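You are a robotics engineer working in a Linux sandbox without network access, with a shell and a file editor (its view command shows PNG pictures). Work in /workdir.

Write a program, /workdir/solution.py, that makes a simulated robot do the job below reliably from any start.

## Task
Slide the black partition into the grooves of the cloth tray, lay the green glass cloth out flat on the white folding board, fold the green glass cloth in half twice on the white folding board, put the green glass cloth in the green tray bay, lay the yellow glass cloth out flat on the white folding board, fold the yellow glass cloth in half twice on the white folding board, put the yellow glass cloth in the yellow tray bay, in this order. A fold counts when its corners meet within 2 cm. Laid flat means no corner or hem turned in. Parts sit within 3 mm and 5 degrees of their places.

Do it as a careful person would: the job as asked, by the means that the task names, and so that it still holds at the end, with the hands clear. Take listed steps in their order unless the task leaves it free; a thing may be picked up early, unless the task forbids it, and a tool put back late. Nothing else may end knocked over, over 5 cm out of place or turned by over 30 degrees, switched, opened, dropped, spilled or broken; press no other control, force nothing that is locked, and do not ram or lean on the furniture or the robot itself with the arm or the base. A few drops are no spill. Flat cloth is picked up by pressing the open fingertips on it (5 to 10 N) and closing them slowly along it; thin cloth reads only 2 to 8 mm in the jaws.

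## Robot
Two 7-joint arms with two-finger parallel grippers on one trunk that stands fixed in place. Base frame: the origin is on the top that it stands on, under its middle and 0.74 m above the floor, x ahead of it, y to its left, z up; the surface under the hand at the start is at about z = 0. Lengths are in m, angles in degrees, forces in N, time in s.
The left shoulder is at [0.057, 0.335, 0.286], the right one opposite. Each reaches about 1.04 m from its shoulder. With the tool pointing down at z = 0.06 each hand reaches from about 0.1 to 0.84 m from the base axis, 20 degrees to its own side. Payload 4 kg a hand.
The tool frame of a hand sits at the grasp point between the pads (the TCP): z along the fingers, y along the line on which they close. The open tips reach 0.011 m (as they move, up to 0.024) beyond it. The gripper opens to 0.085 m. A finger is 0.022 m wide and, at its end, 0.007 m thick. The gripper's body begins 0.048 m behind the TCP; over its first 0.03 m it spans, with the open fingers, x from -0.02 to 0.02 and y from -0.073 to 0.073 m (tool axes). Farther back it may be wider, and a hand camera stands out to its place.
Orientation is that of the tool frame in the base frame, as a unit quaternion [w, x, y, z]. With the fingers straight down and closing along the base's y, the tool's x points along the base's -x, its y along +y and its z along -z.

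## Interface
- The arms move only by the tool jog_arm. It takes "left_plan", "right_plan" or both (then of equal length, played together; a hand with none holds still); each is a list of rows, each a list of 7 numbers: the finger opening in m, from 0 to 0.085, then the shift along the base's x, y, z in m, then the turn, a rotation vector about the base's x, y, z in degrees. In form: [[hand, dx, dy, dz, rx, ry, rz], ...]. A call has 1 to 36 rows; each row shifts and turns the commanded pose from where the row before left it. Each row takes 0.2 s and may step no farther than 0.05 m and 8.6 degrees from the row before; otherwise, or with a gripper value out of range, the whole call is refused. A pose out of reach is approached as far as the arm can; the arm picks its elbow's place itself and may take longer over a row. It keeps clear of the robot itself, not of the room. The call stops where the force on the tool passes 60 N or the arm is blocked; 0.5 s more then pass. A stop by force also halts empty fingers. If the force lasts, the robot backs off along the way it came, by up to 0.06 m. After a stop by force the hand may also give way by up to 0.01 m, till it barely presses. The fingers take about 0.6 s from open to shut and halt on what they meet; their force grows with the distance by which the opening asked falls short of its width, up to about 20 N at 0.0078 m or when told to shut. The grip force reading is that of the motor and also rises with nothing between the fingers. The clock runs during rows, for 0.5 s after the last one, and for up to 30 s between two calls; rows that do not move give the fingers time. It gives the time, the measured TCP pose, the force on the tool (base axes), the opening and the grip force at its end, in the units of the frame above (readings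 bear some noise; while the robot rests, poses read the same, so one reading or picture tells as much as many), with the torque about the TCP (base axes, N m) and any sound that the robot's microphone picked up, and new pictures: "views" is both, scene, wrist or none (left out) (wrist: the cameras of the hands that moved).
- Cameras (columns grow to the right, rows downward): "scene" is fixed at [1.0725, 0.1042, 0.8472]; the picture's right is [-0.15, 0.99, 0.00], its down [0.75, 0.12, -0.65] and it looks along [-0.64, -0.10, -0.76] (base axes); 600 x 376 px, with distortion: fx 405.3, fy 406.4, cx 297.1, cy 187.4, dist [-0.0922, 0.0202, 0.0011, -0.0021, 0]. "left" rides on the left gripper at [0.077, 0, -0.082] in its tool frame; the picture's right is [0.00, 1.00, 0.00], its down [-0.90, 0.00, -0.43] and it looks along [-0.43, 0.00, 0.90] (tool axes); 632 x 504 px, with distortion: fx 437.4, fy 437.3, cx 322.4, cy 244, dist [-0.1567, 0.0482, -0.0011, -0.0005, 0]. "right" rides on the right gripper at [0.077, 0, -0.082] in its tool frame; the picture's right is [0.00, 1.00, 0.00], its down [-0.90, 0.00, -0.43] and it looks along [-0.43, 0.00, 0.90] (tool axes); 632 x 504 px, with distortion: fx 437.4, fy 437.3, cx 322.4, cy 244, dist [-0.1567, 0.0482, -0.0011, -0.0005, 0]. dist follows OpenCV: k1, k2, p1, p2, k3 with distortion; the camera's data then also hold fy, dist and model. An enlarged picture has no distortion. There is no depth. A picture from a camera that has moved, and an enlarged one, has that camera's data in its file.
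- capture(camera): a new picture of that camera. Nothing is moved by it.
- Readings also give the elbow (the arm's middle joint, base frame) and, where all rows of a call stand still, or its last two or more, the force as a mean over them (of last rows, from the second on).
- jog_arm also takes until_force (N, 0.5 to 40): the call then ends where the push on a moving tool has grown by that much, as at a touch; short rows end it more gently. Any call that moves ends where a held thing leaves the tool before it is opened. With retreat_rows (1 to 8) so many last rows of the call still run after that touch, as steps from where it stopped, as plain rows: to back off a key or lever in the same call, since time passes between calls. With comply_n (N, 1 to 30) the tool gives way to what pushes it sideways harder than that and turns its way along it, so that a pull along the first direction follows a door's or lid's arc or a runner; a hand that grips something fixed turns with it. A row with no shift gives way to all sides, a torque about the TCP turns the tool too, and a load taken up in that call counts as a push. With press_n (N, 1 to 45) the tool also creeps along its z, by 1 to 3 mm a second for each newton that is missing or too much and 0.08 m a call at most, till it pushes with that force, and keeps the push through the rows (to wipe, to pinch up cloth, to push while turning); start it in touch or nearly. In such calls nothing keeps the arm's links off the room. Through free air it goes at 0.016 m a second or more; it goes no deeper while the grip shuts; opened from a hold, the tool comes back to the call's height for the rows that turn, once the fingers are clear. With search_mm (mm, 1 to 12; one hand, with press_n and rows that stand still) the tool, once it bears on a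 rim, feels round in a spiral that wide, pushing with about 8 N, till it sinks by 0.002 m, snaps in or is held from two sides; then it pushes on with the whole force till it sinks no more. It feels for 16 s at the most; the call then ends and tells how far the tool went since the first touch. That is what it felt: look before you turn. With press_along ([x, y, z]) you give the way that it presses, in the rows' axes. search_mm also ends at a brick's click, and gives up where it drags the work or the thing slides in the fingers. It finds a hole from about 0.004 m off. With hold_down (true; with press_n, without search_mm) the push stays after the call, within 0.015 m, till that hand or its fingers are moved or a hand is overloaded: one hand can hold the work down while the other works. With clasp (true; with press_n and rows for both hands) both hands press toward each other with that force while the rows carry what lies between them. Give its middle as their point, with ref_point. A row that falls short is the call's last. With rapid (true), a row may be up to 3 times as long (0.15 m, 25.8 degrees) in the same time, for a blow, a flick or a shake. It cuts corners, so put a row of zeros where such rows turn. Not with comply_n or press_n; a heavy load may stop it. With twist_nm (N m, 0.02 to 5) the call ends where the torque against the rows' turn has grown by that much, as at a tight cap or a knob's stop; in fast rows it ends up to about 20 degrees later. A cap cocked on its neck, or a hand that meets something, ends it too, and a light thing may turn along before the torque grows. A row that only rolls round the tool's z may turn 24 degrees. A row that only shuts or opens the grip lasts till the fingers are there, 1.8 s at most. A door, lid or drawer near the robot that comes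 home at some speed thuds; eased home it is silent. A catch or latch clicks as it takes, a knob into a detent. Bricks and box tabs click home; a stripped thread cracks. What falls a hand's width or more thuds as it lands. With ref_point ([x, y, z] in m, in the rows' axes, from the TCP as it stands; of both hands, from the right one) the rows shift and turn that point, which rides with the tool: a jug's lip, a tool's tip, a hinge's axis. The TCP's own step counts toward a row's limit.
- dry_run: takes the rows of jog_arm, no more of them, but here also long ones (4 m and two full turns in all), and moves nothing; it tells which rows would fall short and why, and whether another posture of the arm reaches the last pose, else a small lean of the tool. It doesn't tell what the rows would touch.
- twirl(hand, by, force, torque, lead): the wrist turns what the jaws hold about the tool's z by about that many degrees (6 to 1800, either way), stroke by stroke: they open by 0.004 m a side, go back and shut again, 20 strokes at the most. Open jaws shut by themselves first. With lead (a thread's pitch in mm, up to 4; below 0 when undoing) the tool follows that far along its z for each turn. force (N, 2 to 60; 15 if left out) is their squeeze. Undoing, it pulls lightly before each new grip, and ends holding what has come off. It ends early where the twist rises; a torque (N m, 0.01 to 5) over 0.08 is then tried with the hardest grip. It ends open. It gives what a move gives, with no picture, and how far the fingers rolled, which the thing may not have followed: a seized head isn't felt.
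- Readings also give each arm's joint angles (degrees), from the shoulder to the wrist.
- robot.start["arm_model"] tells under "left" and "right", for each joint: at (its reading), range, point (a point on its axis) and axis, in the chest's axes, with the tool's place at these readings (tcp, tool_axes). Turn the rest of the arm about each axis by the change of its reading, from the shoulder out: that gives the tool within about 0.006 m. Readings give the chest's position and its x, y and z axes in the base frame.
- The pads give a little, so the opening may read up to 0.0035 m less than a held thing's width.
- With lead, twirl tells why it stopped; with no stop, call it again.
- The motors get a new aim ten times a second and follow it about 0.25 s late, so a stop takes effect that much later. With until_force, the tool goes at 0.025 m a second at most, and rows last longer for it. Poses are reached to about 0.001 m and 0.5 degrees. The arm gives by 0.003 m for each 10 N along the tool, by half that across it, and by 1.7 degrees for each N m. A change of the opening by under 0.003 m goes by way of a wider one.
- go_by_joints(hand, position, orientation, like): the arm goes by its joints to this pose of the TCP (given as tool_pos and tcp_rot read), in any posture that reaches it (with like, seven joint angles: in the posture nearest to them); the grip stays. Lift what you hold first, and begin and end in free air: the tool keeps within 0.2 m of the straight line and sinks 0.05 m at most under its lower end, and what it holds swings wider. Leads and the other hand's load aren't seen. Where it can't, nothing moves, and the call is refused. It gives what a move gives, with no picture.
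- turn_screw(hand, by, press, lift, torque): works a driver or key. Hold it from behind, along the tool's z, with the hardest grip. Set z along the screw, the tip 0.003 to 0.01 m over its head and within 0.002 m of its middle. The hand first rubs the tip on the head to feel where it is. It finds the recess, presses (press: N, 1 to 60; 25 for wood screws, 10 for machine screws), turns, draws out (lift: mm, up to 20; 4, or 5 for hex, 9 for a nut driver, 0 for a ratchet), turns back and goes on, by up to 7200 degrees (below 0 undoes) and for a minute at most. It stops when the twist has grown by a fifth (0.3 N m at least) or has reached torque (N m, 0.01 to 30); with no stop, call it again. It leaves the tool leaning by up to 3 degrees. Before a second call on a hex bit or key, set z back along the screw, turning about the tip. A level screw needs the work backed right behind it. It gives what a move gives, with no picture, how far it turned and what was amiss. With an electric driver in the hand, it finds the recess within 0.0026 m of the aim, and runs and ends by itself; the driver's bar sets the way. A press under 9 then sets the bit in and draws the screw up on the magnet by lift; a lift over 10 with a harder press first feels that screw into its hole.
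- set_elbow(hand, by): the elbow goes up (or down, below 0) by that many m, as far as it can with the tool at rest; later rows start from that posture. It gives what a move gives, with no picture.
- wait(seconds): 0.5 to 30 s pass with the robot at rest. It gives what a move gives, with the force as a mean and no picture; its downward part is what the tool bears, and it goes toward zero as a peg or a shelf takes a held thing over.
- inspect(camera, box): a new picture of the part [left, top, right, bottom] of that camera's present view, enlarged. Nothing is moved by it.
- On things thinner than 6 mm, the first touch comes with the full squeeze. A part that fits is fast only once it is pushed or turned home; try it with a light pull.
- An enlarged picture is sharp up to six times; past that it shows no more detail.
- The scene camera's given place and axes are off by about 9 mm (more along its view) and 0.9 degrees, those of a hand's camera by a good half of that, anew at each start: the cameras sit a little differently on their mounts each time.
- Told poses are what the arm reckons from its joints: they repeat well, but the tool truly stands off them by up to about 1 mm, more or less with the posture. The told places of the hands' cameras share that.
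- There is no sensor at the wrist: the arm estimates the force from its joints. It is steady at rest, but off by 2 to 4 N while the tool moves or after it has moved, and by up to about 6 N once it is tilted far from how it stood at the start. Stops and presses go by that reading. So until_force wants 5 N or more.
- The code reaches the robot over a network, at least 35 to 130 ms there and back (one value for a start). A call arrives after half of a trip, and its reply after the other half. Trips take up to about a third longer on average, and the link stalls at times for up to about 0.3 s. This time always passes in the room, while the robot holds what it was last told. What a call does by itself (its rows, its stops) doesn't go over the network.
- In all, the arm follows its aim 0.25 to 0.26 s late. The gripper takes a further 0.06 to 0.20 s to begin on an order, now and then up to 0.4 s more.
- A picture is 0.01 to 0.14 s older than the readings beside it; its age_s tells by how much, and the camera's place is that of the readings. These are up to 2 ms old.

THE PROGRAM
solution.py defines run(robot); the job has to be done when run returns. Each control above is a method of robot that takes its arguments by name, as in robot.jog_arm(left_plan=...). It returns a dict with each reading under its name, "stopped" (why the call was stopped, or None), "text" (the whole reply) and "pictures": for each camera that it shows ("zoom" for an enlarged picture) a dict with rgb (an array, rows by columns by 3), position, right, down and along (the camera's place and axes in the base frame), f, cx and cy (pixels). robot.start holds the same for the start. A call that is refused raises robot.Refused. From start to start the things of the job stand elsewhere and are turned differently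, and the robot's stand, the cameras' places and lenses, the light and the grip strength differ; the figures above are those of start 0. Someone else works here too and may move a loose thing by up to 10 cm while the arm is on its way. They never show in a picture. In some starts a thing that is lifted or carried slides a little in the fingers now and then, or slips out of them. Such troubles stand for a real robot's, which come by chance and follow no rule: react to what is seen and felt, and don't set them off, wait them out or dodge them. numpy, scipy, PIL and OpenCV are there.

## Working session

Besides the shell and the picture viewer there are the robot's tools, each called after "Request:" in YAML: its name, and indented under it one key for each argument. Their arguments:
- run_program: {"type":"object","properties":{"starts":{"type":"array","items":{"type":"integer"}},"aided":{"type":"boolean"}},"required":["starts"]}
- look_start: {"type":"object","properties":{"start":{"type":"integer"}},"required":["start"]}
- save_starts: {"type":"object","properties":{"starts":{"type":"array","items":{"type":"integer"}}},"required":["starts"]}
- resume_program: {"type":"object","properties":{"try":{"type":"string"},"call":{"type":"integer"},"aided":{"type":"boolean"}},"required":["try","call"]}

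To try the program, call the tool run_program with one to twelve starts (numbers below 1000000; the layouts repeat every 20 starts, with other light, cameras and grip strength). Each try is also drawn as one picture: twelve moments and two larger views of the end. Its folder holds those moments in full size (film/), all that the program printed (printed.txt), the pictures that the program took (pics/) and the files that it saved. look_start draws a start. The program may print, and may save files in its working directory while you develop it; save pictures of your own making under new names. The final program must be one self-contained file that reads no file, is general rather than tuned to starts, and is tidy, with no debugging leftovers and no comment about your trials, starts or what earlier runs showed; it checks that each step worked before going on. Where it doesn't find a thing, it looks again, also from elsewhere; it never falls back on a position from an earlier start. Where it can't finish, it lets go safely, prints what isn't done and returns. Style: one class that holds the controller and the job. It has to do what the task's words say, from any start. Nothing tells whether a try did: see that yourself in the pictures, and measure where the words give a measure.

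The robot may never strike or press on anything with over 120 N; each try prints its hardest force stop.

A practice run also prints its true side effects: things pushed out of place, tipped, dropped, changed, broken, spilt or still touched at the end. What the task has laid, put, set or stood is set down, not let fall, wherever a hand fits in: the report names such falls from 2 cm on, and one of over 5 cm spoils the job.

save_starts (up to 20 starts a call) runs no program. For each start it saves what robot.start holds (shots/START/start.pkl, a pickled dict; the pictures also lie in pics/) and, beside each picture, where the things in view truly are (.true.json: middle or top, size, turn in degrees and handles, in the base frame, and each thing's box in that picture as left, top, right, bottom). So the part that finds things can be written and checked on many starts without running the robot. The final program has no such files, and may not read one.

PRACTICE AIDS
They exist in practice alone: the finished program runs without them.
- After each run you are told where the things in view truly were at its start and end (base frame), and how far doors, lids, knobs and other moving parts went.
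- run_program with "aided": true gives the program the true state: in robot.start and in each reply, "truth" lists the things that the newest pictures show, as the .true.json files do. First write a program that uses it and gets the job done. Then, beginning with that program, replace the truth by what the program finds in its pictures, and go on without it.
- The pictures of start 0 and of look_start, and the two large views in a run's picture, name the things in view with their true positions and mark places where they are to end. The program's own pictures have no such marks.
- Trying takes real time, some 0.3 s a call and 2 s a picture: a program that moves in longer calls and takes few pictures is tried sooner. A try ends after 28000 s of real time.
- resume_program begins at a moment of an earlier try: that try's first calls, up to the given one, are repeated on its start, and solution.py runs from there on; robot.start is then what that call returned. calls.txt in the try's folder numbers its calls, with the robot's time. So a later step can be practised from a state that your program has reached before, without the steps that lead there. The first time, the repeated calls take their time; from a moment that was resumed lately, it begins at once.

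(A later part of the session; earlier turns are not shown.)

View /workdir/pics/m.png

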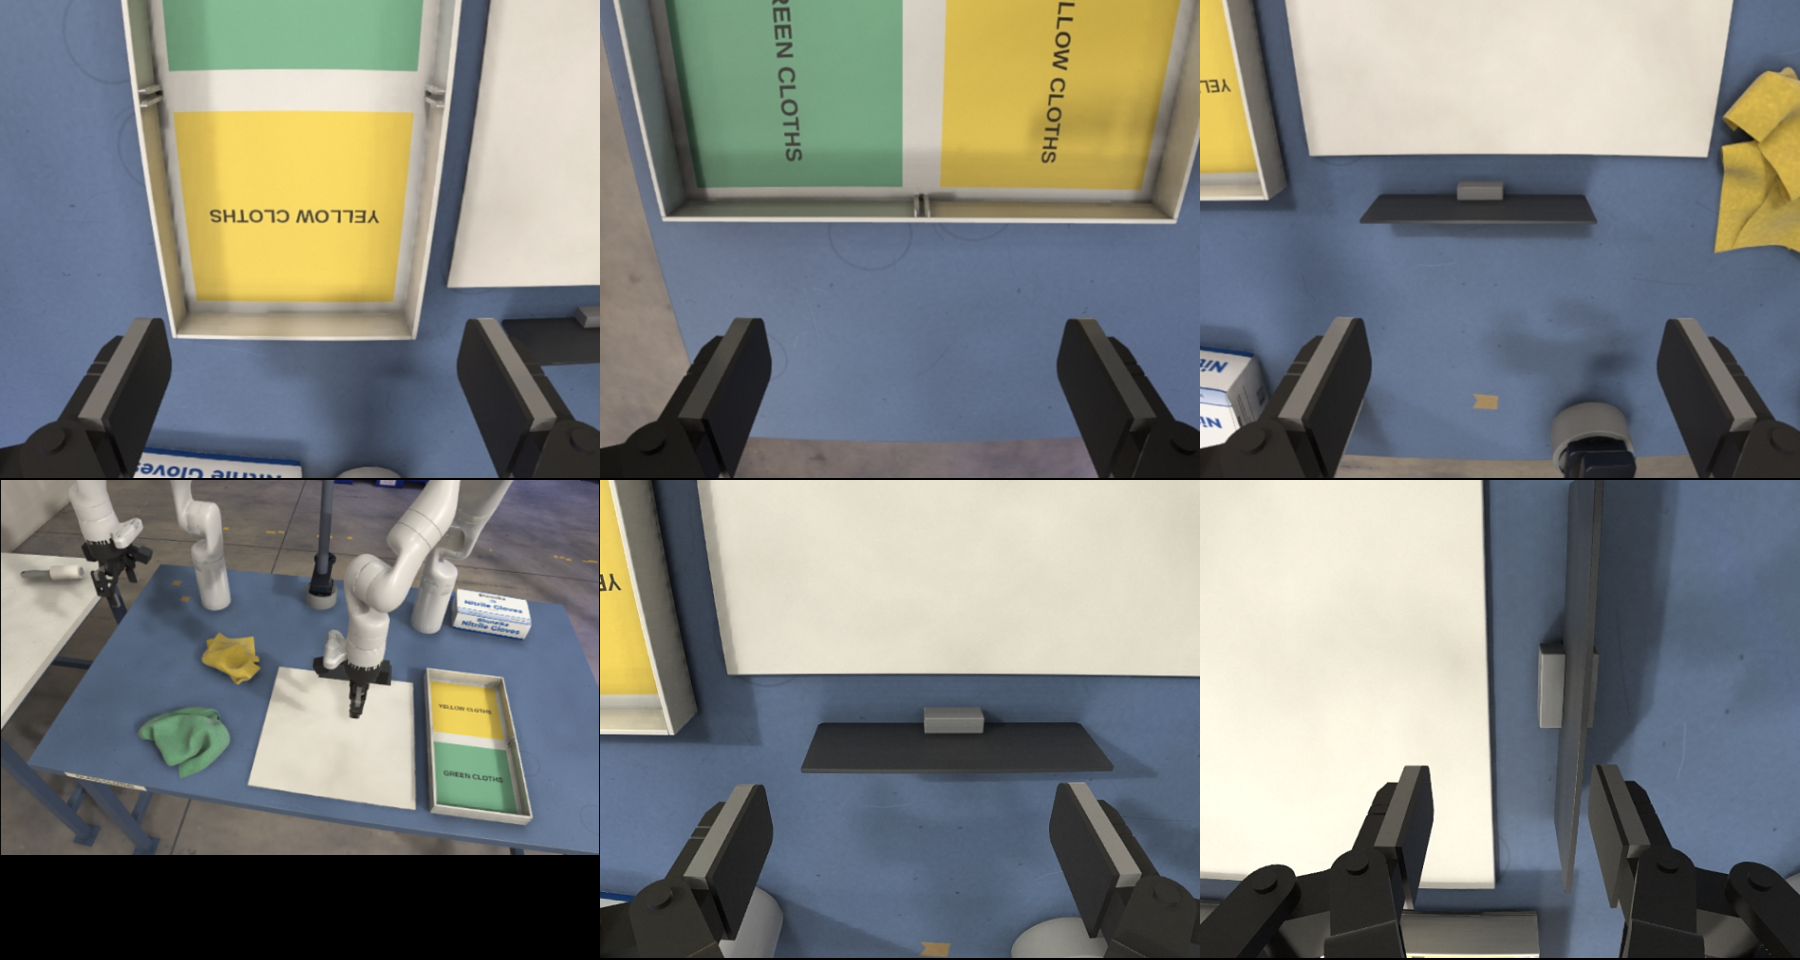

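```bash
cd /workdir/dev; wc -l p*.py hooks.py; cat p0_head.py p1_motion.py
```

```text
  100 p0_head.py
  121 p1_motion.py
  221 p2_see.py
  121 p3_part.py
  129 p4_clothsee.py
   99 p5_clothmove.py
  179 p6_flat.py
   91 p7_fold.py
   18 pick.py
   30 pinches.py
   60 hooks.py
 1169 total
"""Fits the partition into the cloth tray, then lays out, folds and stores two glass cloths."""
import itertools
from types import SimpleNamespace

import cv2
import numpy as np
from scipy.ndimage import gaussian_filter1d, minimum_filter1d
from scipy.optimize import least_squares
from scipy.spatial.transform import Rotation

HANDS = ("left", "right")
SIDE = {"left": 1, "right": -1}
OTHER = {"left": "right", "right": "left"}
UP = np.array([0.0, 0.0, 1.0])
FINGERS_DOWN = Rotation.from_quat([0, 1, 0, 0])

OPEN = 0.085                                  # widest opening of the jaws
CAMERA = np.array([0.077, 0.0, -0.082])       # a hand's camera in its tool frame
WRIST = 0.3095                                # from the wrist's centre to the TCP
REACH = (0.275, 0.705)                        # nearest and farthest that the wrist is sent from its shoulder
YAW_RANGE = (-5.0, 275.0)                     # turns that suit the left wrist; mirrored for the right
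GIVE = 0.0003                                 # m for each N along the tool

BOARD = (0.346, 0.356, 0.005)                 # size along its x and y, height of its top
TRAY = (0.38, 0.2, 0.036)
TRAY_FLOOR, TRAY_WALL = 0.004, 0.004
BAY_OFFSET = 0.094                            # from the grooves to the middle of a bay
LABEL = (0.16, 0.17)                          # the coloured floor of a bay
PARTITION = (0.003, 0.19, 0.06)
STAND = (0.03, 0.04)
CLOTH = 0.274                                 # side of a cloth
TABLE = (0.05, 0.85, -0.6, 0.75)              # where things are looked for: x from, to, y from, to


class ClothJob:
    """The two-arm controller, its picture processing and the job."""

    def __init__(self, robot):
        self.robot = robot
        self.now = robot.start
        self.grip = {h: float(np.clip(self.now[h + "_opening"], 0, OPEN)) for h in HANDS}
        self.pressed = {h: 0.0 for h in HANDS}
        self.gripped = {h: (0.04, None) for h in HANDS}
        self.mount = {h: np.zeros(6) for h in HANDS}
        self.shoulder = {h: np.add(self.now["chest position"], robot.start["arm_model"][h]["point"][1]) for h in HANDS}
        self.board = self.tray = self.stand = None

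    # ---------------------------------------------------------------- geometry

    @staticmethod
    def unit(v):
        return np.asarray(v, float) / max(np.linalg.norm(v), 1e-9)

    @staticmethod
    def way(degrees):
        """Level unit vector with this heading."""
        return np.array([np.cos(np.radians(degrees)), np.sin(np.radians(degrees))])

    @staticmethod
    def heading(v):
        return float(np.degrees(np.arctan2(v[1], v[0])))

    @staticmethod
    def wrap(degrees, period=360.0):
        return (degrees + period / 2) % period - period / 2

    @classmethod
    def at(cls, frame, x, y, z=None):
        """Base position of a point given in a level frame (x, y, heading)."""
        xy = np.array(frame[:2]) + x * cls.way(frame[2]) + y * cls.way(frame[2] + 90)
        return xy if z is None else np.append(xy, z)

    @classmethod
    def within(cls, frame, points):
        """Level base positions expressed in a frame (x, y, heading)."""
        d = np.asarray(points)[..., :2] - frame[:2]
        return np.stack([d @ cls.way(frame[2]), d @ cls.way(frame[2] + 90)], -1)

    @staticmethod
    def pose(position, yaw, lean=(0.0, 0.0)):
        """A tool pose: position, turn about the vertical, and the degrees by which the fingers lean to x and y."""
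        return np.array([*position, yaw, *lean], float)

    @staticmethod
    def attitude(pose):
        lean = Rotation.from_rotvec([pose[5], -pose[4], 0], degrees=True)
        return lean * Rotation.from_euler("z", pose[3], degrees=True) * FINGERS_DOWN

    @classmethod
    def as_pose(cls, position, attitude, rough_yaw):
        along = attitude.apply(UP)
        lean = cls.unit(along[:2]) * np.degrees(np.arctan2(np.hypot(*along[:2]), -along[2]))
        upright = Rotation.from_rotvec([lean[1], -lean[0], 0], degrees=True).inv() * attitude
        return cls.pose(position, rough_yaw + cls.wrap(cls.heading(upright.apply([-1, 0, 0])) - rough_yaw), lean)

    @staticmethod
    def tip_length(opening):
        """How far the fingertips reach beyond the TCP."""
        return 0.0248 - 1.9 * opening ** 2

    # ---------------------------------------------------------------- moving

    def where(self, hand):
        """The measured pose, its yaw unwound by the reading of the last joint."""
        w, x, y, z = self.now[hand + "_tcp_rot"]
        rough = SIDE[hand] * (135 - self.now[hand + "_joint angles"][6])
        return self.as_pose(self.now[hand + "_tool_pos"], Rotation.from_quat([x, y, z, w]), rough)

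    def force(self, hand):
        return np.array(self.now[hand + "_ft_force"], float)

    def holds(self, hand):
        return self.grip[hand] == 0 and self.now[hand + "_opening"] > 0.001

    def yaws(self, hand, yaw, period=180.0):
        """The yaws that this wrist can take and that equal this one but for whole periods."""
        options = self.wrap(yaw, period) + period * np.arange(-3, 4)
        return [y for y in options if YAW_RANGE[0] <= SIDE[hand] * y <= YAW_RANGE[1]]

    def stretch(self, hand, pose):
        """Distance from the shoulder to the wrist at this pose."""
        return np.linalg.norm(pose[:3] - WRIST * self.attitude(pose).apply(UP) - self.shoulder[hand])

    def in_reach(self, hand, pose, way=None):
        """This pose, leaned (in line with the shoulder, or along a given line) as far as the reach demands."""
        outward = self.unit(pose[:2] - self.shoulder[hand][:2])
        way = outward if way is None else way * np.sign(way @ outward + 1e-9)
        pose = pose.copy()
        while self.stretch(hand, pose) > REACH[1] and np.hypot(*pose[4:]) < 50:
            pose[4:] += way
        while self.stretch(hand, pose) < REACH[0] and np.hypot(*pose[4:]) < 30:
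            pose[4:] -= way
        return pose

    def tips(self, hand):
        """Where the fingertips are."""
        pose = self.where(hand)
        return pose[:3] + self.tip_length(self.grip[hand]) * self.attitude(pose).apply(UP)

    def by_tips(self, hand, tips, yaw, lean=(0.0, 0.0), way=None):
        """The pose, in reach, that brings the lowest edge of the fingertips to this place."""
        length = self.tip_length(self.grip[hand])
        pose = self.in_reach(hand, self.pose(tips + length * UP, yaw, lean), way)
        across, _, along = self.attitude(pose).as_matrix().T
        pose[:3] = tips - length * along + 0.01 * abs(across[2]) * UP
        return pose

    def jog(self, plans, **options):
        """Plays rows of any number; tells whether all of them ran."""
        for first in range(0, len(next(iter(plans.values()))), 36):
            rows = {h + "_plan": np.array(plan[first:first + 36], float).tolist() for h, plan in plans.items()}
            self.now = self.robot.jog_arm(**rows, **options)
            if self.now["stopped"]:
                return False
        return True

    def move(self, routes, step=0.045, turn=8.0, rest=0, **options):
        """Takes one or both hands through their lists of poses, in step with each other."""
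        last = {h: self.where(h) for h in routes}
        for h in routes:
            last[h][:3] += GIVE * self.pressed[h] * self.attitude(last[h]).apply(UP)
            self.pressed[h] = 0.0
        plans = {h: [] for h in routes}
        for goals in zip(*routes.values()):
            legs = {h: goal - last[h] for h, goal in zip(routes, goals)}
            count = max(max(np.linalg.norm(d[:3]) / step, (abs(d[3]) + np.hypot(*d[4:])) / turn) for d in legs.values())
            count = max(1, int(np.ceil(count)))
            for h, leg in legs.items():
                for _ in range(count):
                    goal = last[h] + leg / count
                    roll = (self.attitude(goal) * self.attitude(last[h]).inv()).as_rotvec(degrees=True)
                    plans[h].append([self.grip[h], *leg[:3] / count, *roll])
                    last[h] = goal
        for h in routes:
            plans[h] += [[self.grip[h]] + [0] * 6] * rest
        return self.jog(plans, **options)

    def travel(self, goals, height=0.16, rest=1):
        """Brings empty hands to these poses, quickly and clear of all that is on the table."""
        routes = {}
        for h, goal in goals.items():
            rise, over = self.where(h), goal.copy()
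            rise[2], over[2] = max(rise[2], height), max(over[2], height)
            routes[h] = [self.in_reach(h, rise), self.in_reach(h, over), goal]
        for k in (2, 0):
            if all(np.allclose(r[k], r[1] if k else self.where(h), atol=1e-3) for h, r in routes.items()):
                routes = {h: r[:k] + r[k + 1:] for h, r in routes.items()}
        if not self.move(routes, step=0.07, turn=15.0, rest=rest, rapid=True):
            self.move({h: [goal] for h, goal in goals.items()}, rest=rest)

    def set_grip(self, hands, opening, rows=2):
        for h in hands:
            self.grip[h] = opening
        self.jog({h: [[opening] + [0] * 6] * rows for h in hands})

    def shifted(self, hand, by):
        """The present pose, shifted."""
        pose = self.where(hand)
        pose[:3] += by
        return pose

    def rest_pose(self, hand):
        return self.pose((0.36, SIDE[hand] * 0.42, 0.26), SIDE[hand] * 90)

    def park(self, *hands):
        """Takes hands aside; an elbow that has swung inward or sunk is put right there."""
        self.travel({h: self.rest_pose(h) for h in hands}, rest=0)
        for h in hands:
            elbow = self.now[h + "_elbow"]
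            if SIDE[h] * elbow[1] < 0.27 or elbow[2] < 0.58 or abs(self.where(h)[3] - SIDE[h] * 90) > 10:
                self.straighten(h)

    def straighten(self, hand):
        pose = self.rest_pose(hand)
        x, y, z, w = self.attitude(pose).as_quat()
        like = [-45, 15, -45, 112, 12, 60, 80]
        try:
            self.now = self.robot.go_by_joints(hand=hand, position=pose[:3].tolist(), orientation=[w, x, y, z], like=like)
        except self.robot.Refused:
            self.now = self.robot.set_elbow(hand=hand, by=0.2)
```

```bash
cd /workdir/dev; cat p2_see.py p3_part.py
```

```text
    # ---------------------------------------------------------------- pictures

    @staticmethod
    def axes(pic):
        return np.stack([pic["right"], pic["down"], pic["along"]], 1)

    @classmethod
    def remounted(cls, pic, error):
        """The picture with its told place and axes corrected by the error of the camera's mount."""
        u, _, v = np.linalg.svd(pic["told"][1])
        axes = u @ v @ Rotation.from_rotvec(error[3:]).as_matrix()
        return dict(pic, position=pic["told"][0] + u @ v @ error[:3], right=axes[:, 0], down=axes[:, 1], along=axes[:, 2])

    def picture(self, camera):
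        pic = dict(self.robot.capture(camera=camera)["pictures"][camera], camera=camera)
        if camera == "scene":
            return pic
        pic.update(told=(pic["position"], self.axes(pic)), opening=self.now[camera + "_opening"])
        return self.remounted(pic, self.mount[camera])

    def view_pose(self, hand, target, height, yaw, slant=15.0):
        """Where the hand has to be for its camera, at this height, to see the target slanting down."""
        camera = np.append(target[:2] - self.way(yaw) * height * np.tan(np.radians(slant)), height)
        upright = self.pose((0, 0, 0), yaw)
        return self.in_reach(hand, self.pose(camera - self.attitude(upright).apply(CAMERA), yaw))

    def view(self, hand, target, height, yaw, slant=15.0):
        self.grip[hand] = OPEN
        self.travel({hand: self.view_pose(hand, target, height, yaw, slant)}, rest=2)
        return self.picture(hand)

    def survey(self):
        """Pictures of the table: by the scene camera, then by the hands' cameras from several places."""
        yield self.picture("scene")
        for hand, spots in (("left", ((0.5, 0.15), (0.5, 0.42), (0.3, 0.2))), ("right", ((0.5, -0.2), (0.3, -0.2)))):
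            self.park(OTHER[hand])
            for spot in spots:
                yield self.view(hand, np.array(spot), 0.44, SIDE[hand] * 90)

    def search(self, finder, name):
        for pic in self.survey():
            found = finder(pic)
            if found is not None:
                return found
        raise RuntimeError("the %s was not found" % name)

    @classmethod
    def project(cls, pic, points):
        local = (np.asarray(points, float) - pic["position"]) @ cls.axes(pic)
        x, y = np.moveaxis(local[..., :2] / np.maximum(local[..., 2:], 1e-6), -1, 0)
        k1, k2, p1, p2, k3 = pic["dist"]
        r2 = np.minimum(x * x + y * y, 2.0)
        gain = 1 + r2 * (k1 + r2 * (k2 + r2 * k3))
        u = x * gain + 2 * p1 * x * y + p2 * (r2 + 2 * x * x)
        v = y * gain + p1 * (r2 + 2 * y * y) + 2 * p2 * x * y
        return np.stack([pic["cx"] + pic["f"] * u, pic["cy"] + pic["fy"] * v], -1).astype(np.float32)

    @staticmethod
    def unhidden(pic, pixels):
        """Which pixels lie in the picture and are not covered by the camera's own fingers."""
        u, v = pixels[..., 0], pixels[..., 1]
        rows, columns = pic["rgb"].shape[:2]
        inside = (u > 2) & (u < columns - 3) & (v > 2) & (v < rows - 3)
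        if pic["camera"] == "scene":
            return inside
        beyond_tips = v < pic["cy"] + (0.12 if pic["opening"] > 0.08 else 0.03) * pic["f"]
        return inside & (beyond_tips | (np.abs(u - pic["cx"]) < (3.9 * pic["opening"] - 0.06) * pic["f"]))

    @classmethod
    def top_view(cls, pic, box, z, cell):
        """The picture as a map of the level z (rows along x, columns along y), and which cells it shows."""
        x, y = np.meshgrid(np.arange(box[0], box[1], cell), np.arange(box[2], box[3], cell), indexing="ij")
        pixels = cls.project(pic, np.stack([x, y, np.full_like(x, z)], -1))
        return cv2.remap(pic["rgb"], pixels, None, cv2.INTER_LINEAR).astype(np.float32), cls.unhidden(pic, pixels)

    @staticmethod
    def coloured(image, colour):
        """Mask of the green or the yellow parts of an image."""
        red, green, blue = np.moveaxis(np.log(cv2.GaussianBlur(image, (0, 0), 0.8) + 8), -1, 0)
        tint = green - (red + blue) / 2
        if colour == "green":
            return (tint > 0.11) & (green > red + 0.07) & (green > blue - 0.03) & (green > 3.6)
        return (tint > 0.14) & (red > blue + 0.55) & (red > green - 0.03) & (red > 3.9)

    @classmethod
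    def rectangles(cls, mask, box, cell, clean):
        """For each patch of a map: its frame (y along the longer side), length, width and how well it fills them."""
        mask = cv2.morphologyEx(mask.astype(np.uint8), cv2.MORPH_OPEN, np.ones((int(clean / cell) | 1,) * 2))
        for contour in cv2.findContours(mask, cv2.RETR_EXTERNAL, cv2.CHAIN_APPROX_SIMPLE)[0]:
            corners = cv2.boxPoints(cv2.minAreaRect(contour))[:, ::-1] * cell + [box[0], box[2]]
            short, long = sorted((corners[1] - corners[0], corners[2] - corners[1]), key=np.linalg.norm)
            length, width = np.linalg.norm(long), np.linalg.norm(short)
            frame = np.array([*corners.mean(0), cls.wrap(cls.heading(long) - 90, 180)])
            yield frame, length, width, cv2.contourArea(contour) * cell ** 2 / max(length * width, 1e-9)

    def spot_board(self, pic):
        image, shown = self.top_view(pic, TABLE, BOARD[2], 0.004)
        white = image.min(2) * shown
        for share in (0.7, 0.8, 0.6):
            for frame, length, width, fill in self.rectangles(white > share * np.percentile(white, 96), TABLE, 0.004, 0.06):
                if 0.32 < width and length < 0.39 and fill > 0.85:
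                    return np.array([*frame[:2], self.wrap(frame[2], 90)])
        return None

    def spot_tray(self, pic):
        """The tray's frame; its x points to the green bay."""
        image, shown = self.top_view(pic, TABLE, TRAY_FLOOR, 0.003)
        labels = [[frame for frame, length, width, fill in self.rectangles(self.coloured(image, c) & shown, TABLE, 0.003, 0.009)
                   if 0.1 < width and length < 0.19 and fill > 0.82] for c in ("green", "yellow")]
        for green in labels[0]:
            for yellow in labels[1]:
                apart = green[:2] - yellow[:2]
                if abs(np.linalg.norm(apart) - 2 * BAY_OFFSET) < 0.03:
                    return np.array([*(green[:2] + yellow[:2]) / 2, self.heading(apart)])
        return None

    def spot_partition(self, pic, z=PARTITION[2] / 2):
        image, shown = self.top_view(pic, TABLE, z, 0.002)
        red, blue = image[..., 0], image[..., 2]
        table = shown & (blue > 1.2 * red)
        if not table.any():
            return None
        dark = shown & (blue < 0.62 * np.median(blue[table])) & (blue < 1.25 * red + 2) & (blue > 0.6 * image[..., 1])
        dark = cv2.morphologyEx(dark.astype(np.uint8), cv2.MORPH_CLOSE, np.ones((3, 3)))
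        found = [(abs(length - PARTITION[1]), tuple(frame)) for frame, length, width, fill in self.rectangles(dark, TABLE, 0.002, 0.006)
                 if 0.16 < length < 0.27 and width < 0.11 and fill > 0.5]
        return np.array(min(found)[1]) if found else None

    # ---------------------------------------------------------------- fitting outlines

    @staticmethod
    def contrast(pic, kind):
        """An image in which a thing of this kind is brighter than what surrounds it."""
        red, green, blue = np.moveaxis(pic["rgb"].astype(np.float32), -1, 0)
        return {"white": red, "label": green - np.minimum(red, blue), "black": -100 * np.log(blue + 30)}[kind]

    @classmethod
    def level_edges(cls, frame, size, z, kind, offset=0.0):
        """The edges of a level rectangle, each as (one end, other end, way out, kind of contrast)."""
        corners = [cls.at(frame, offset + sx * size[0] / 2, sy * size[1] / 2, z) for sx, sy in ((1, -1), (1, 1), (-1, 1), (-1, -1))]
        return [(corners[k], corners[(k + 1) % 4], np.append(cls.way(frame[2] + 90 * k), 0), kind) for k in range(4)]

    @classmethod
    def edge_rays(cls, pic, edge, span):
        """Rays (in the camera's axes) to where the picture shows this edge, at most span from where it should be."""
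        a, b, out, kind = edge
        spots = a + np.linspace(0.06, 0.94, 25)[:, None] * (b - a)
        offsets = np.arange(-span, span + 1e-9, 0.00025)
        pixels = cls.project(pic, spots[:, None] + offsets[:, None] * out)
        profile = cv2.remap(cls.contrast(pic, kind), pixels, None, cv2.INTER_LINEAR)
        slope = -4 * np.gradient(cv2.GaussianBlur(profile, (0, 0), 2.5, sigmaY=0.01), axis=1)
        shown = cls.unhidden(pic, pixels)
        peak, row = (slope * shown).argmax(1), np.arange(len(spots))
        k = np.clip(peak, 4, len(offsets) - 5)
        good = (k == peak) & (slope[row, k] > 5) & shown[row, k - 4] & shown[row, k + 4]
        before, top, after = (slope[row, k + d] for d in (-1, 0, 1))
        found = offsets[k] + 0.000125 * (before - after) / np.minimum(before - 2 * top + after, -1e-9)
        return ((spots + found[:, None] * out)[good] - pic["position"]) @ cls.axes(pic)

    @classmethod
    def fit(cls, model, guess, spread, spans):
        """Fits numbers so that the edges lie on the pictures; model(numbers) lists (picture, edges).

        Gives the numbers and the share of the expected edge points that agree with them."""
        numbers = guess = np.array(guess, float)

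        def misses(x):
            rows = []
            for (pic, edges), found in zip(model(x), rays):
                for (a, b, _, _), ray in zip(edges, found):
                    normal = cls.unit(np.cross(a - pic["position"], b - a))
                    rows.append(ray @ cls.axes(pic).T @ normal / 0.0004)
            return np.concatenate(rows + [2 * (x - guess) / spread])

        for span in spans:
            rays = [[cls.edge_rays(pic, edge, span) for edge in edges] for pic, edges in model(numbers)]
            result = least_squares(misses, numbers, x_scale=spread, loss="cauchy" if span < 0.01 else "soft_l1", max_nfev=25)
            numbers = result.x
        expected = sum(cls.unhidden(pic, cls.project(pic, a + np.linspace(0.06, 0.94, 25)[:, None] * (b - a))).sum()
                       for pic, edges in model(numbers) for a, b, _, _ in edges)
        return numbers, np.sum(np.abs(result.fun[:-len(guess)]) < 3) / max(expected, 20)

    @classmethod
    def tray_edges(cls, frame, label=LABEL, rim=True):
        edges = [e for side in (1, -1) for e in cls.level_edges(frame, label, TRAY_FLOOR, "label", side * BAY_OFFSET)]
        return edges + cls.level_edges(frame, TRAY, TRAY[2], "white") if rim else edges

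    def calibrate(self):
        """Finds the board and the tray, and from several views of them the errors of the hands' camera mounts."""
        self.park(*HANDS)
        board, tray = self.search(self.spot_board, "folding board"), self.search(self.spot_tray, "cloth tray")
        self.park(*HANDS)
        of_board, of_tray = [], []
        for hand in ("right", "left"):
            s = SIDE[hand]
            for x, y, height, yaw in ((-0.02, 0.1, 0.4, 90), (-0.04, -0.02, 0.36, 10), (-0.07, 0.16, 0.27, 10),
                                      (-0.12, 0.13, 0.26, 180), (-0.12, -0.05, 0.3, 180)):
                of_board.append(self.view(hand, self.at(board, x, s * y), height, s * yaw))
            if hand == "right":
                self.park(hand)
        for x, y, yaw in ((0.06, 0.04, 180), (-0.04, -0.04, 180), (0, 0.02, 90)):
            of_tray.append(self.view("left", self.at(tray, x, y), 0.3, yaw, 12))
        self.adjust(self.refine(board, of_board, self.spot_board), self.refine(tray, of_tray, self.spot_tray), of_board, of_tray)

    @staticmethod
    def refine(frame, pictures, finder):
        return next((found for found in map(finder, pictures) if found is not None), frame)

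    def adjust(self, board, tray, of_board, of_tray):
        def model(x):
            seen = [self.remounted(p, x[:6] if p["camera"] == "left" else x[6:12]) for p in of_board + of_tray]
            edges = [self.level_edges(x[12:15], x[18:20], BOARD[2], "white")] * len(of_board)
            return list(zip(seen, edges + [self.tray_edges(x[15:18], x[20:22], rim=False)] * len(of_tray)))

        guess = [0] * 12 + [*board, *tray, *BOARD[:2], *LABEL]
        spread = np.array(([0.004] * 3 + [0.008] * 3) * 2 + [0.05, 0.05, 10] * 2 + [0.003] * 4)
        x, share = self.fit(model, guess, spread, (0.02, 0.01, 0.004, 0.002))
        if share < 0.5:
            raise RuntimeError("the board and the tray could not be measured")
        self.mount, self.board, self.tray = {"left": x[:6], "right": x[6:12]}, x[12:15], x[15:18]

    # ---------------------------------------------------------------- the partition

    @classmethod
    def plate_edges(cls, pic, centre, turn):
        """The partition's outline as this picture shows it; turn gives its axes (thickness, length, height)."""
        normal, along, up = turn.as_matrix().T
        facing = np.sign((pic["position"] - centre) @ normal) * normal * PARTITION[0] / 2
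        edges = []
        for out, reach, run in ((up, 2, along), (-up, 2, along), (along, 1, up), (-along, 1, up)):
            middle = centre + out * PARTITION[reach] / 2
            middle = middle - facing * np.sign((pic["position"] - middle) @ out)
            half = run * PARTITION[3 - reach] / 2
            edges.append((middle - half, middle + half, out, "black"))
        return edges

    def fit_plate(self, pictures, frame, z, tip=0.0, spans=(0.02, 0.008, 0.003)):
        """Level frame of the partition with its middle at z, tipped over by so many degrees, and how well it fits."""
        def model(x):
            turn = Rotation.from_euler("yz", [tip, x[2]], degrees=True)
            return [(pic, self.plate_edges(pic, np.append(x[:2], z), turn)) for pic in pictures]

        return self.fit(model, frame, np.array([0.03, 0.03, 10]), spans)

    def face_views(self, frame):
        """Two pictures of the partition's face."""
        yaw = min(self.yaws("left", frame[2]), key=lambda y: abs(y - 170))
        return [self.view("left", self.at(frame, 0, y), 0.26, yaw, slant) for y, slant in ((0.03, 28), (-0.03, 20))]

    def find_partition(self):
        """The frame of the standing partition."""
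        beside_board = np.append(self.at(self.board, -BOARD[0] / 2 - 0.04, 0), self.board[2])
        guess = self.spot_partition(self.view("left", beside_board[:2], 0.36, 180, 20))
        pictures = self.survey()
        while True:
            if guess is not None:
                self.park("right")
                views = self.face_views(guess)
                frame, share = self.fit_plate(views, self.refine(guess, views, self.spot_partition), PARTITION[2] / 2)
                if share > 0.55:
                    return frame
            pic = next(pictures, None)
            if pic is None:
                raise RuntimeError("the partition was not found standing")
            guess = self.spot_partition(pic)

    def still_stands(self, pic, frame):
        """Whether the picture shows the partition's top edge where it was measured."""
        across = np.linspace(-0.004, 0.004, 17)
        strip = [[self.at(frame, x, y, PARTITION[2]) for x in across] for y in np.linspace(-0.05, 0.05, 60)]
        profile = np.median(cv2.remap(pic["rgb"].astype(np.float32), self.project(pic, strip), None, cv2.INTER_LINEAR), axis=0)
        return np.abs(profile[3:] - profile[:-3]).sum(1).max() > 14

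    def take_partition(self, frame):
        """Draws the standing partition up out of its stand; gives its middle and axes in the tool frame."""
        yaw = min(self.yaws("left", frame[2] + 90), key=lambda y: abs(y - 90))
        self.grip["left"] = 0.05
        self.travel({"left": self.pose(self.at(frame, 0.03, 0, 0.12), yaw)}, rest=2)
        if not self.still_stands(self.picture("left"), frame):
            return None
        self.move({"left": [self.pose(self.at(frame, 0, 0, 0.092), yaw)]}, rest=1)
        if self.move({"left": [self.pose(self.at(frame, 0, 0, 0.053), yaw)]}, until_force=8):
            self.set_grip(["left"], 0.0, 4)
        tool = self.where("left")
        if self.holds("left"):
            self.move({"left": [self.shifted("left", 0.065 * UP)]}, step=0.015)
        if not self.holds("left"):
            self.set_grip(["left"], 0.05)
            return None
        inverse = self.attitude(tool).inv()
        return (inverse.apply(self.at(frame, 0, 0, PARTITION[2] / 2) - tool[:3]) * [1, 0, 1],
                inverse * Rotation.from_euler("z", tool[3] - 90, degrees=True))

    def check_hold(self, hold):
        """Shows the held partition to the right camera; gives how it sits in the fingers now."""
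        yaw = self.board[2] + 90
        self.move({"left": [self.pose(self.at(self.board, 0.0, 0.03, 0.12), yaw)]}, step=0.035)
        tool = self.where("left")
        centre, turn = tool[:3] + self.attitude(tool).apply(hold[0]), self.attitude(tool) * hold[1]
        self.grip["right"] = OPEN
        lens = self.at(self.board, -0.26, 0.0, 0.27)
        watch = self.pose((0, 0, 0), self.board[2] - 5, 28 * self.way(self.board[2]))
        watch[:3] = lens - self.attitude(watch).apply(CAMERA)
        self.travel({"right": watch}, rest=2)
        pic = self.picture("right")
        self.park("right")

        def slid(x):
            return centre + turn.apply([0, x[0], x[1]]), turn * Rotation.from_euler("x", x[2], degrees=True)

        x, share = self.fit(lambda x: [(pic, self.plate_edges(pic, *slid(x)))], np.zeros(3), np.array([0.02, 0.02, 15]), (0.02, 0.008, 0.003))
        self.log("hold", x, share)
        if share < 0.4 or (np.hypot(*x[:2]) < 0.002 and abs(x[2]) < 1):
            return hold
        inverse = self.attitude(tool).inv()
        return inverse.apply(slid(x)[0] - tool[:3]), inverse * slid(x)[1]

    def holding(self, hold, centre, turn):
        """The pose of the left hand that puts the partition's middle and axes there."""
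        attitude = turn * hold[1].inv()
        return self.as_pose(centre - attitude.apply(hold[0]), attitude, 90)

    def slide_in(self, hold, shift):
        """Lowers the held partition into the grooves; tells whether it went home."""
        heading = self.wrap(self.tray[2], 180)
        level = Rotation.from_euler("z", heading, degrees=True)
        frame = np.array([*self.tray[:2], heading])

        def pose(bottom):
            return self.holding(hold, self.at(frame, 0, shift, bottom + PARTITION[2] / 2), level)

        self.move({"left": [pose(TRAY[2] + 0.03)]}, step=0.035)
        self.move({"left": [pose(TRAY[2] + 0.004)]}, step=0.02, rest=1)
        self.move({"left": [pose(TRAY_FLOOR - 0.003)]}, step=0.005, until_force=10)
        short = self.where("left")[2] - pose(TRAY_FLOOR)[2]
        self.log("short", short, self.force("left"), self.now["left_torque"])
        if short < 0.002 and self.holds("left"):
            return True
        self.move({"left": [self.shifted("left", (TRAY[2] + 0.035 - short) * UP)]}, step=0.015)
        return False
```

```bash
cd /workdir/dev; cat p4_clothsee.py p5_clothmove.py
```

```text
    # ---------------------------------------------------------------- seeing a cloth

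    def surface(self, xy):
        """Height of the board or the table at this place."""
        return BOARD[2] if np.all(np.abs(self.within(self.board, xy)) < np.array(BOARD[:2]) / 2) else 0.0

    @staticmethod
    def filled(polygon, box, cell, shape):
        """The cells of a map that this polygon covers."""
        return cv2.fillPoly(np.zeros(shape, np.uint8), [np.int32(np.round((np.array(polygon) - [box[0], box[2]])[:, ::-1] / cell))], 1) > 0

    def cloth_map(self, pic, colour, box, z, cell):
        """Maps of where the picture shows this cloth, and of where it could show it; the tray is left out."""
        image, shown = self.top_view(pic, box, z, cell)
        tray = [self.at(self.tray, sx * TRAY[0] / 2, sy * TRAY[1] / 2) for sx, sy in ((1, 1), (1, -1), (-1, -1), (-1, 1))]
        shown &= ~self.filled(tray, box, cell, shown.shape)
        return self.coloured(image, colour) & shown, shown

    def outline(self, pic, colour, z=BOARD[2] + 0.0015):
        """The cloth's outline, counterclockwise with a point every millimetre; None where it is not seen."""
        cell = 0.001 if pic["camera"] != "scene" else 0.002
        mask = self.cloth_map(pic, colour, TABLE, z, cell)[0].astype(np.uint8)
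        mask = cv2.morphologyEx(mask, cv2.MORPH_OPEN, cv2.getStructuringElement(cv2.MORPH_CROSS, (3, 3)))
        contour = max(cv2.findContours(mask, cv2.RETR_EXTERNAL, cv2.CHAIN_APPROX_NONE)[0], key=cv2.contourArea, default=None)
        if contour is None or cv2.contourArea(contour) * cell ** 2 < 0.003:
            return None
        ring = gaussian_filter1d(contour[:, 0, ::-1] * cell + [TABLE[0], TABLE[2]], 1.0, axis=0, mode="wrap")
        ring = ring if cv2.contourArea(ring.astype(np.float32), True) > 0 else ring[::-1]
        ring = np.vstack([ring, ring[:1]])
        run = np.append(0, np.cumsum(np.linalg.norm(np.diff(ring, axis=0), axis=1)))
        return np.stack([np.interp(np.arange(0, run[-1], 0.001), run, c) for c in ring.T], 1)

    @staticmethod
    def cross(a, b):
        return a[..., 0] * b[..., 1] - a[..., 1] * b[..., 0]

    @classmethod
    def straight_run(cls, points, slack):
        """How many of these points keep near a straight line."""
        for count in range(12, len(points), 3):
            if np.abs(cls.cross(points[:count] - points[0], cls.unit(points[count] - points[0]))).max() > slack + 0.02 * count / 1000:
                return count - 3
        return len(points)

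    @classmethod
    def corners(cls, ring):
        """The outline's corners: tip, the way in, both legs (ways and straight lengths), angle and bluntness."""
        ahead, behind = np.roll(ring, -12, 0) - ring, np.roll(ring, 12, 0) - ring
        angles = np.degrees(np.arctan2(cls.cross(ahead, behind), np.sum(ahead * behind, 1))) % 360
        found = []
        for k in np.flatnonzero((angles < 140) & (angles == minimum_filter1d(angles, 21, mode="wrap"))):
            sides = [ring[(k + sense * np.arange(3, min(320, len(ring) // 2))) % len(ring)] for sense in (1, -1)]
            lengths = np.array([cls.straight_run(side, 0.0015) for side in sides])
            ends = [side[:min(length, 30)] for side, length in zip(sides, lengths)]
            legs = np.array([cls.unit(end[len(end) // 2:].mean(0) - end[:len(end) // 2].mean(0)) for end in ends])
            if cls.cross(*legs) < 0.2:
                continue
            tip = ends[0].mean(0) + legs[0] * cls.cross(ends[1].mean(0) - ends[0].mean(0), legs[1]) / cls.cross(*legs)
            found.append(SimpleNamespace(tip=tip, inward=cls.unit(legs.sum(0)), legs=legs, lengths=(lengths + 3) / 1000, index=k,
                                         angle=np.degrees(np.arccos(legs[0] @ legs[1])), blunt=np.linalg.norm(ring - tip, axis=1).min()))
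        for corner in found:
            corner.merit = (np.exp(-((corner.angle - 88) / 20) ** 2) * np.exp(-(max(corner.blunt - 0.002, 0) / 0.002) ** 2)
                            * np.sqrt(min(corner.lengths.min(), 0.06) / 0.06))
        return sorted(found, key=lambda corner: -corner.merit)

    @classmethod
    def quad(cls, ring):
        """For a four-sided outline: where its sides meet (counterclockwise), and how far the cloth falls short of each place."""
        box = cv2.boxPoints(cv2.minAreaRect(ring.astype(np.float32)))
        tips = []
        for k in np.sort([np.linalg.norm(ring - corner, axis=1).argmin() for corner in box]):
            sides = [ring[(k + sense * np.arange(18, 60)) % len(ring)] for sense in (1, -1)]
            legs = [cls.unit(side[21:].mean(0) - side[:21].mean(0)) for side in sides]
            tips.append(sides[0].mean(0) + legs[0] * cls.cross(sides[1].mean(0) - sides[0].mean(0), legs[1]) / max(cls.cross(*legs), 0.5))
        return np.array(tips), np.array([np.linalg.norm(ring - tip, axis=1).min() for tip in tips])

    @staticmethod
    def cover(ring):
        """The share of a whole cloth's area that lies within this outline."""
        return cv2.contourArea(ring.astype(np.float32)) / CLOTH ** 2

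    def in_view(self, pic, points, margin=0.006):
        """Which of these places the picture shows together with their surroundings."""
        around = np.asarray(points)[:, None] + margin * np.array([[1, 0], [0, 1], [-1, 0], [0, -1]])
        return self.unhidden(pic, self.project(pic, np.concatenate([around, np.full_like(around[..., :1], BOARD[2])], -1))).all(1)

    def sight(self, pic, colour, centre):
        """What a picture shows of the cloth near this place: its outline, its corners, and whether that is all of it."""
        ring = self.outline(pic, colour, self.surface(centre) + 0.0015)
        if ring is None:
            return None
        return SimpleNamespace(colour=colour, ring=ring, centre=(ring.min(0) + ring.max(0)) / 2, cover=self.cover(ring),
                               corners=[c for c in self.corners(ring) if self.in_view(pic, [c.tip], 0.012)[0]],
                               whole=self.in_view(pic, ring).all())

    def find_cloth(self, colour, near=None):
        """Looks at the whole cloth with a hand's camera, starting where it is thought to be."""
        seen = None
        for _ in range(5):
            if near is None:
                self.park(*HANDS)
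                near = self.search(lambda pic: self.outline(pic, colour), colour + " cloth").mean(0)
            on_board = self.within(self.board, near)[1] > -BOARD[1] / 2
            hand = "left" if on_board else "right"
            self.park(OTHER[hand])
            seen = self.sight(self.view(hand, near, 0.5 if on_board else 0.38, SIDE[hand] * 5, 21 if on_board else 17), colour, near)
            if seen and seen.whole:
                break
            near = seen.centre if seen else None
        if seen is None:
            raise RuntimeError("the %s cloth was not found" % colour)
        return seen

    def agreement(self, hand, place, seen):
        """The share of the surroundings of this place that the hand's camera shows as they were seen before."""
        box = (place[0] - 0.06, place[0] + 0.06, place[1] - 0.06, place[1] + 0.06)
        mask, shown = self.cloth_map(self.picture(hand), seen.colour, box, self.surface(place) + 0.0015, 0.002)
        expected = self.filled(seen.ring, box, 0.002, mask.shape) & shown
        return (mask & expected).sum() / max((mask | expected).sum(), 1)

    def lopsidedness(self, hand, colour, inward):
        """By how much the cloth reaches farther to one side of the ridge that this hand holds than to the other."""
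        tips, pic = self.tips(hand)[:2], self.picture(hand)
        out = np.arange(-0.15, 0.1505, 0.001)
        lines = tips + np.linspace(0.012, 0.028, 9)[:, None, None] * inward + out[:, None] * self.way(self.heading(inward) + 90)
        pixels = self.project(pic, np.concatenate([lines, np.full_like(lines[..., :1], BOARD[2] + 0.002)], -1))
        on_cloth = out[self.coloured(cv2.remap(pic["rgb"], pixels, None, cv2.INTER_LINEAR).astype(np.float32), colour).mean(0) > 0.5]
        return abs(on_cloth.min() + on_cloth.max()) if len(on_cloth) else CLOTH

    # ---------------------------------------------------------------- handling a cloth

    def pinch_yaw(self, hand, inward, then=0.0):
        """A yaw at which the fingers close along this way and which leaves room for a turn by so much."""
        options = self.wrap(self.heading(inward) - 90, 180) + 180 * np.arange(-2, 3)
        return min(options, key=lambda yaw: max(abs(SIDE[hand] * y - np.mean(YAW_RANGE)) for y in (yaw, yaw + then)))

    def has_room(self, hand, place, yaw, opening):
        """Whether the hand reaches this place and its fingers, so far open, come down clear of the tray and the stand."""
        pose = self.by_tips(hand, np.append(place, 0.005), yaw, way=self.way(yaw))
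        span = place + np.linspace(-1, 1, 7)[:, None] * (opening / 2 + 0.015) * self.way(yaw + 90)
        beyond = [(np.abs(self.within(frame, span)) - np.array(size[:2]) / 2).max(1).min() for frame, size in ((self.tray, TRAY), (self.stand, STAND))]
        return np.hypot(*pose[4:]) < 28 and min(beyond) > 0.016 and place[0] > 0.17 and SIDE[hand] * place[1] > -0.22

    def splay(self, places):
        """For hands at these places, the leans that keep their wrists apart."""
        middle = np.mean(list(places.values()), 0)
        return {h: self.unit(middle - place) * np.clip(250 * (0.1 - np.linalg.norm(middle - place)), 0, 10) for h, place in places.items()}

    def hover(self, spots, opening):
        """Brings the fingertips over their spots (place, yaw); gives the poses in which they nearly touch."""
        leans, down = self.splay({h: spot[0] for h, spot in spots.items()}), {}
        for h, (place, yaw, *_) in spots.items():
            self.grip[h] = opening
            down[h] = self.by_tips(h, np.append(place, self.surface(place) + 0.004), yaw, leans[h], self.way(yaw))
        self.travel({h: pose + [0, 0, 0.055, 0, 0, 0] for h, pose in down.items()}, height=0.1, rest=2)
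        return down

    def press(self, drifts, openings, force=6.0):
        """Presses the fingertips down, then takes the jaws through these openings while each hand drifts so far."""
        self.jog({h: [[self.grip[h]] + [0] * 6] * 4 + [[width, *np.divide(drift, len(openings)), 0, 0, 0, 0] for width in openings]
                  for h, drift in drifts.items()}, press_n=force)
        for h in drifts:
            self.grip[h], self.pressed[h] = openings[-1], force

    def lift(self, hands, by, step=0.025, rest=0):
        return self.move({h: [self.shifted(h, by * UP)] for h in hands}, step=step, rest=rest)

    def pinch(self, spots, opening, seen):
        """Pinches cloth up: gathers it to a ridge while pressing, eases off, and shuts on the ridge.

        spots gives for each hand the place, the yaw, and the way to the finger that is to stay where it lands."""
        down = self.hover(spots, opening)
        if any(self.agreement(h, spot[0], seen) < 0.5 for h, spot in spots.items()):
            return False
        self.move({h: [pose] for h, pose in down.items()}, step=0.025)
        gathered = max(opening - 0.036, 0.012)
        self.press({h: spot[2] * (opening - gathered) / 2 for h, spot in spots.items()}, [(opening + gathered) / 2, gathered])
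        self.lift(spots, 0.0016)
        self.set_grip(spots, 0.0, 1)
        self.lift(spots, 0.02, step=0.01)
        self.gripped.update({h: (opening, self.heading(spot[2]) - spot[1] if spot[2].any() else None) for h, spot in spots.items()})
        return all(self.holds(h) for h in spots)

    def put_down(self, hands=HANDS):
        """Sets down what these hands hold, and opens them while they press, which draws their ridges flat again."""
        hands = [h for h in hands if self.holds(h)]
        if not hands:
            return
        down, drifts = {}, {}
        for h in hands:
            place, yaw, (opening, stay) = self.tips(h)[:2], self.where(h)[3], self.gripped[h]
            down[h] = [self.by_tips(h, np.append(place, self.surface(place) + 0.004), yaw,
                                    self.splay({k: self.tips(k)[:2] for k in hands})[h], self.way(yaw))]
            drifts[h] = np.zeros(2) if stay is None else -self.way(yaw + stay) * (opening / 2 + 0.002)
        self.move(down, step=0.02)
        self.press(drifts, np.linspace(0, max(self.gripped[h][0] for h in hands) + 0.004, 4)[1:])
        self.lift(hands, 0.06)

    def let_go(self, hands, opening=0.03):
        self.set_grip(hands, opening)
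        self.lift(hands, 0.07)

    def together(self, hands, middle, z, turn=0.0, tilt=(0.0, 0.0), wider=0.0):
        """Poses that take the hands as one: the middle of their fingertips to this place, turned about it and tilted."""
        centre = np.mean([self.tips(h)[:2] for h in hands], 0)
        arms = {h: self.tips(h)[:2] - centre for h in hands}
        places = {h: middle + self.way(self.heading(arm) + turn) * (np.linalg.norm(arm) + wider / 2) for h, arm in arms.items()}
        leans = self.splay(places)
        return {h: self.by_tips(h, np.append(places[h], z), self.where(h)[3] + turn, leans[h] + tilt) for h in hands}

    def carry(self, stations, **options):
        """Takes the hands through these stations; tells whether they still hold the cloth."""
        self.move({h: [station[h] for station in stations] for h in stations[0]}, **options)
        return all(self.holds(h) for h in stations[0])

    def hang(self, hands, place, z, turn=0.0):
        """Lifts the cloth off and brings it over this place."""
        start = np.mean([self.tips(h)[:2] for h in hands], 0)
        return self.carry([self.together(hands, start + (place - start) * k / 3, z * min(1, 0.4 + 0.3 * k), turn * k / 3)
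                           for k in (1, 2, 3)], step=0.035, rest=2)

    def drape(self, hands, end, z, tilt=0.0):
        """Trails the hanging cloth down until the fingertips are at this place and height."""
        start = np.mean([self.tips(h) for h in hands], 0)
        back = self.unit(start[:2] - end)
        return self.carry([self.together(hands, start[:2] + (end - start[:2]) * gone, z + (start[2] - z) * high, 0, back * tilt * gone)
                           for gone, high in ((0.27, 0.8), (0.55, 0.54), (0.82, 0.23), (1, 0))], step=0.025)
```

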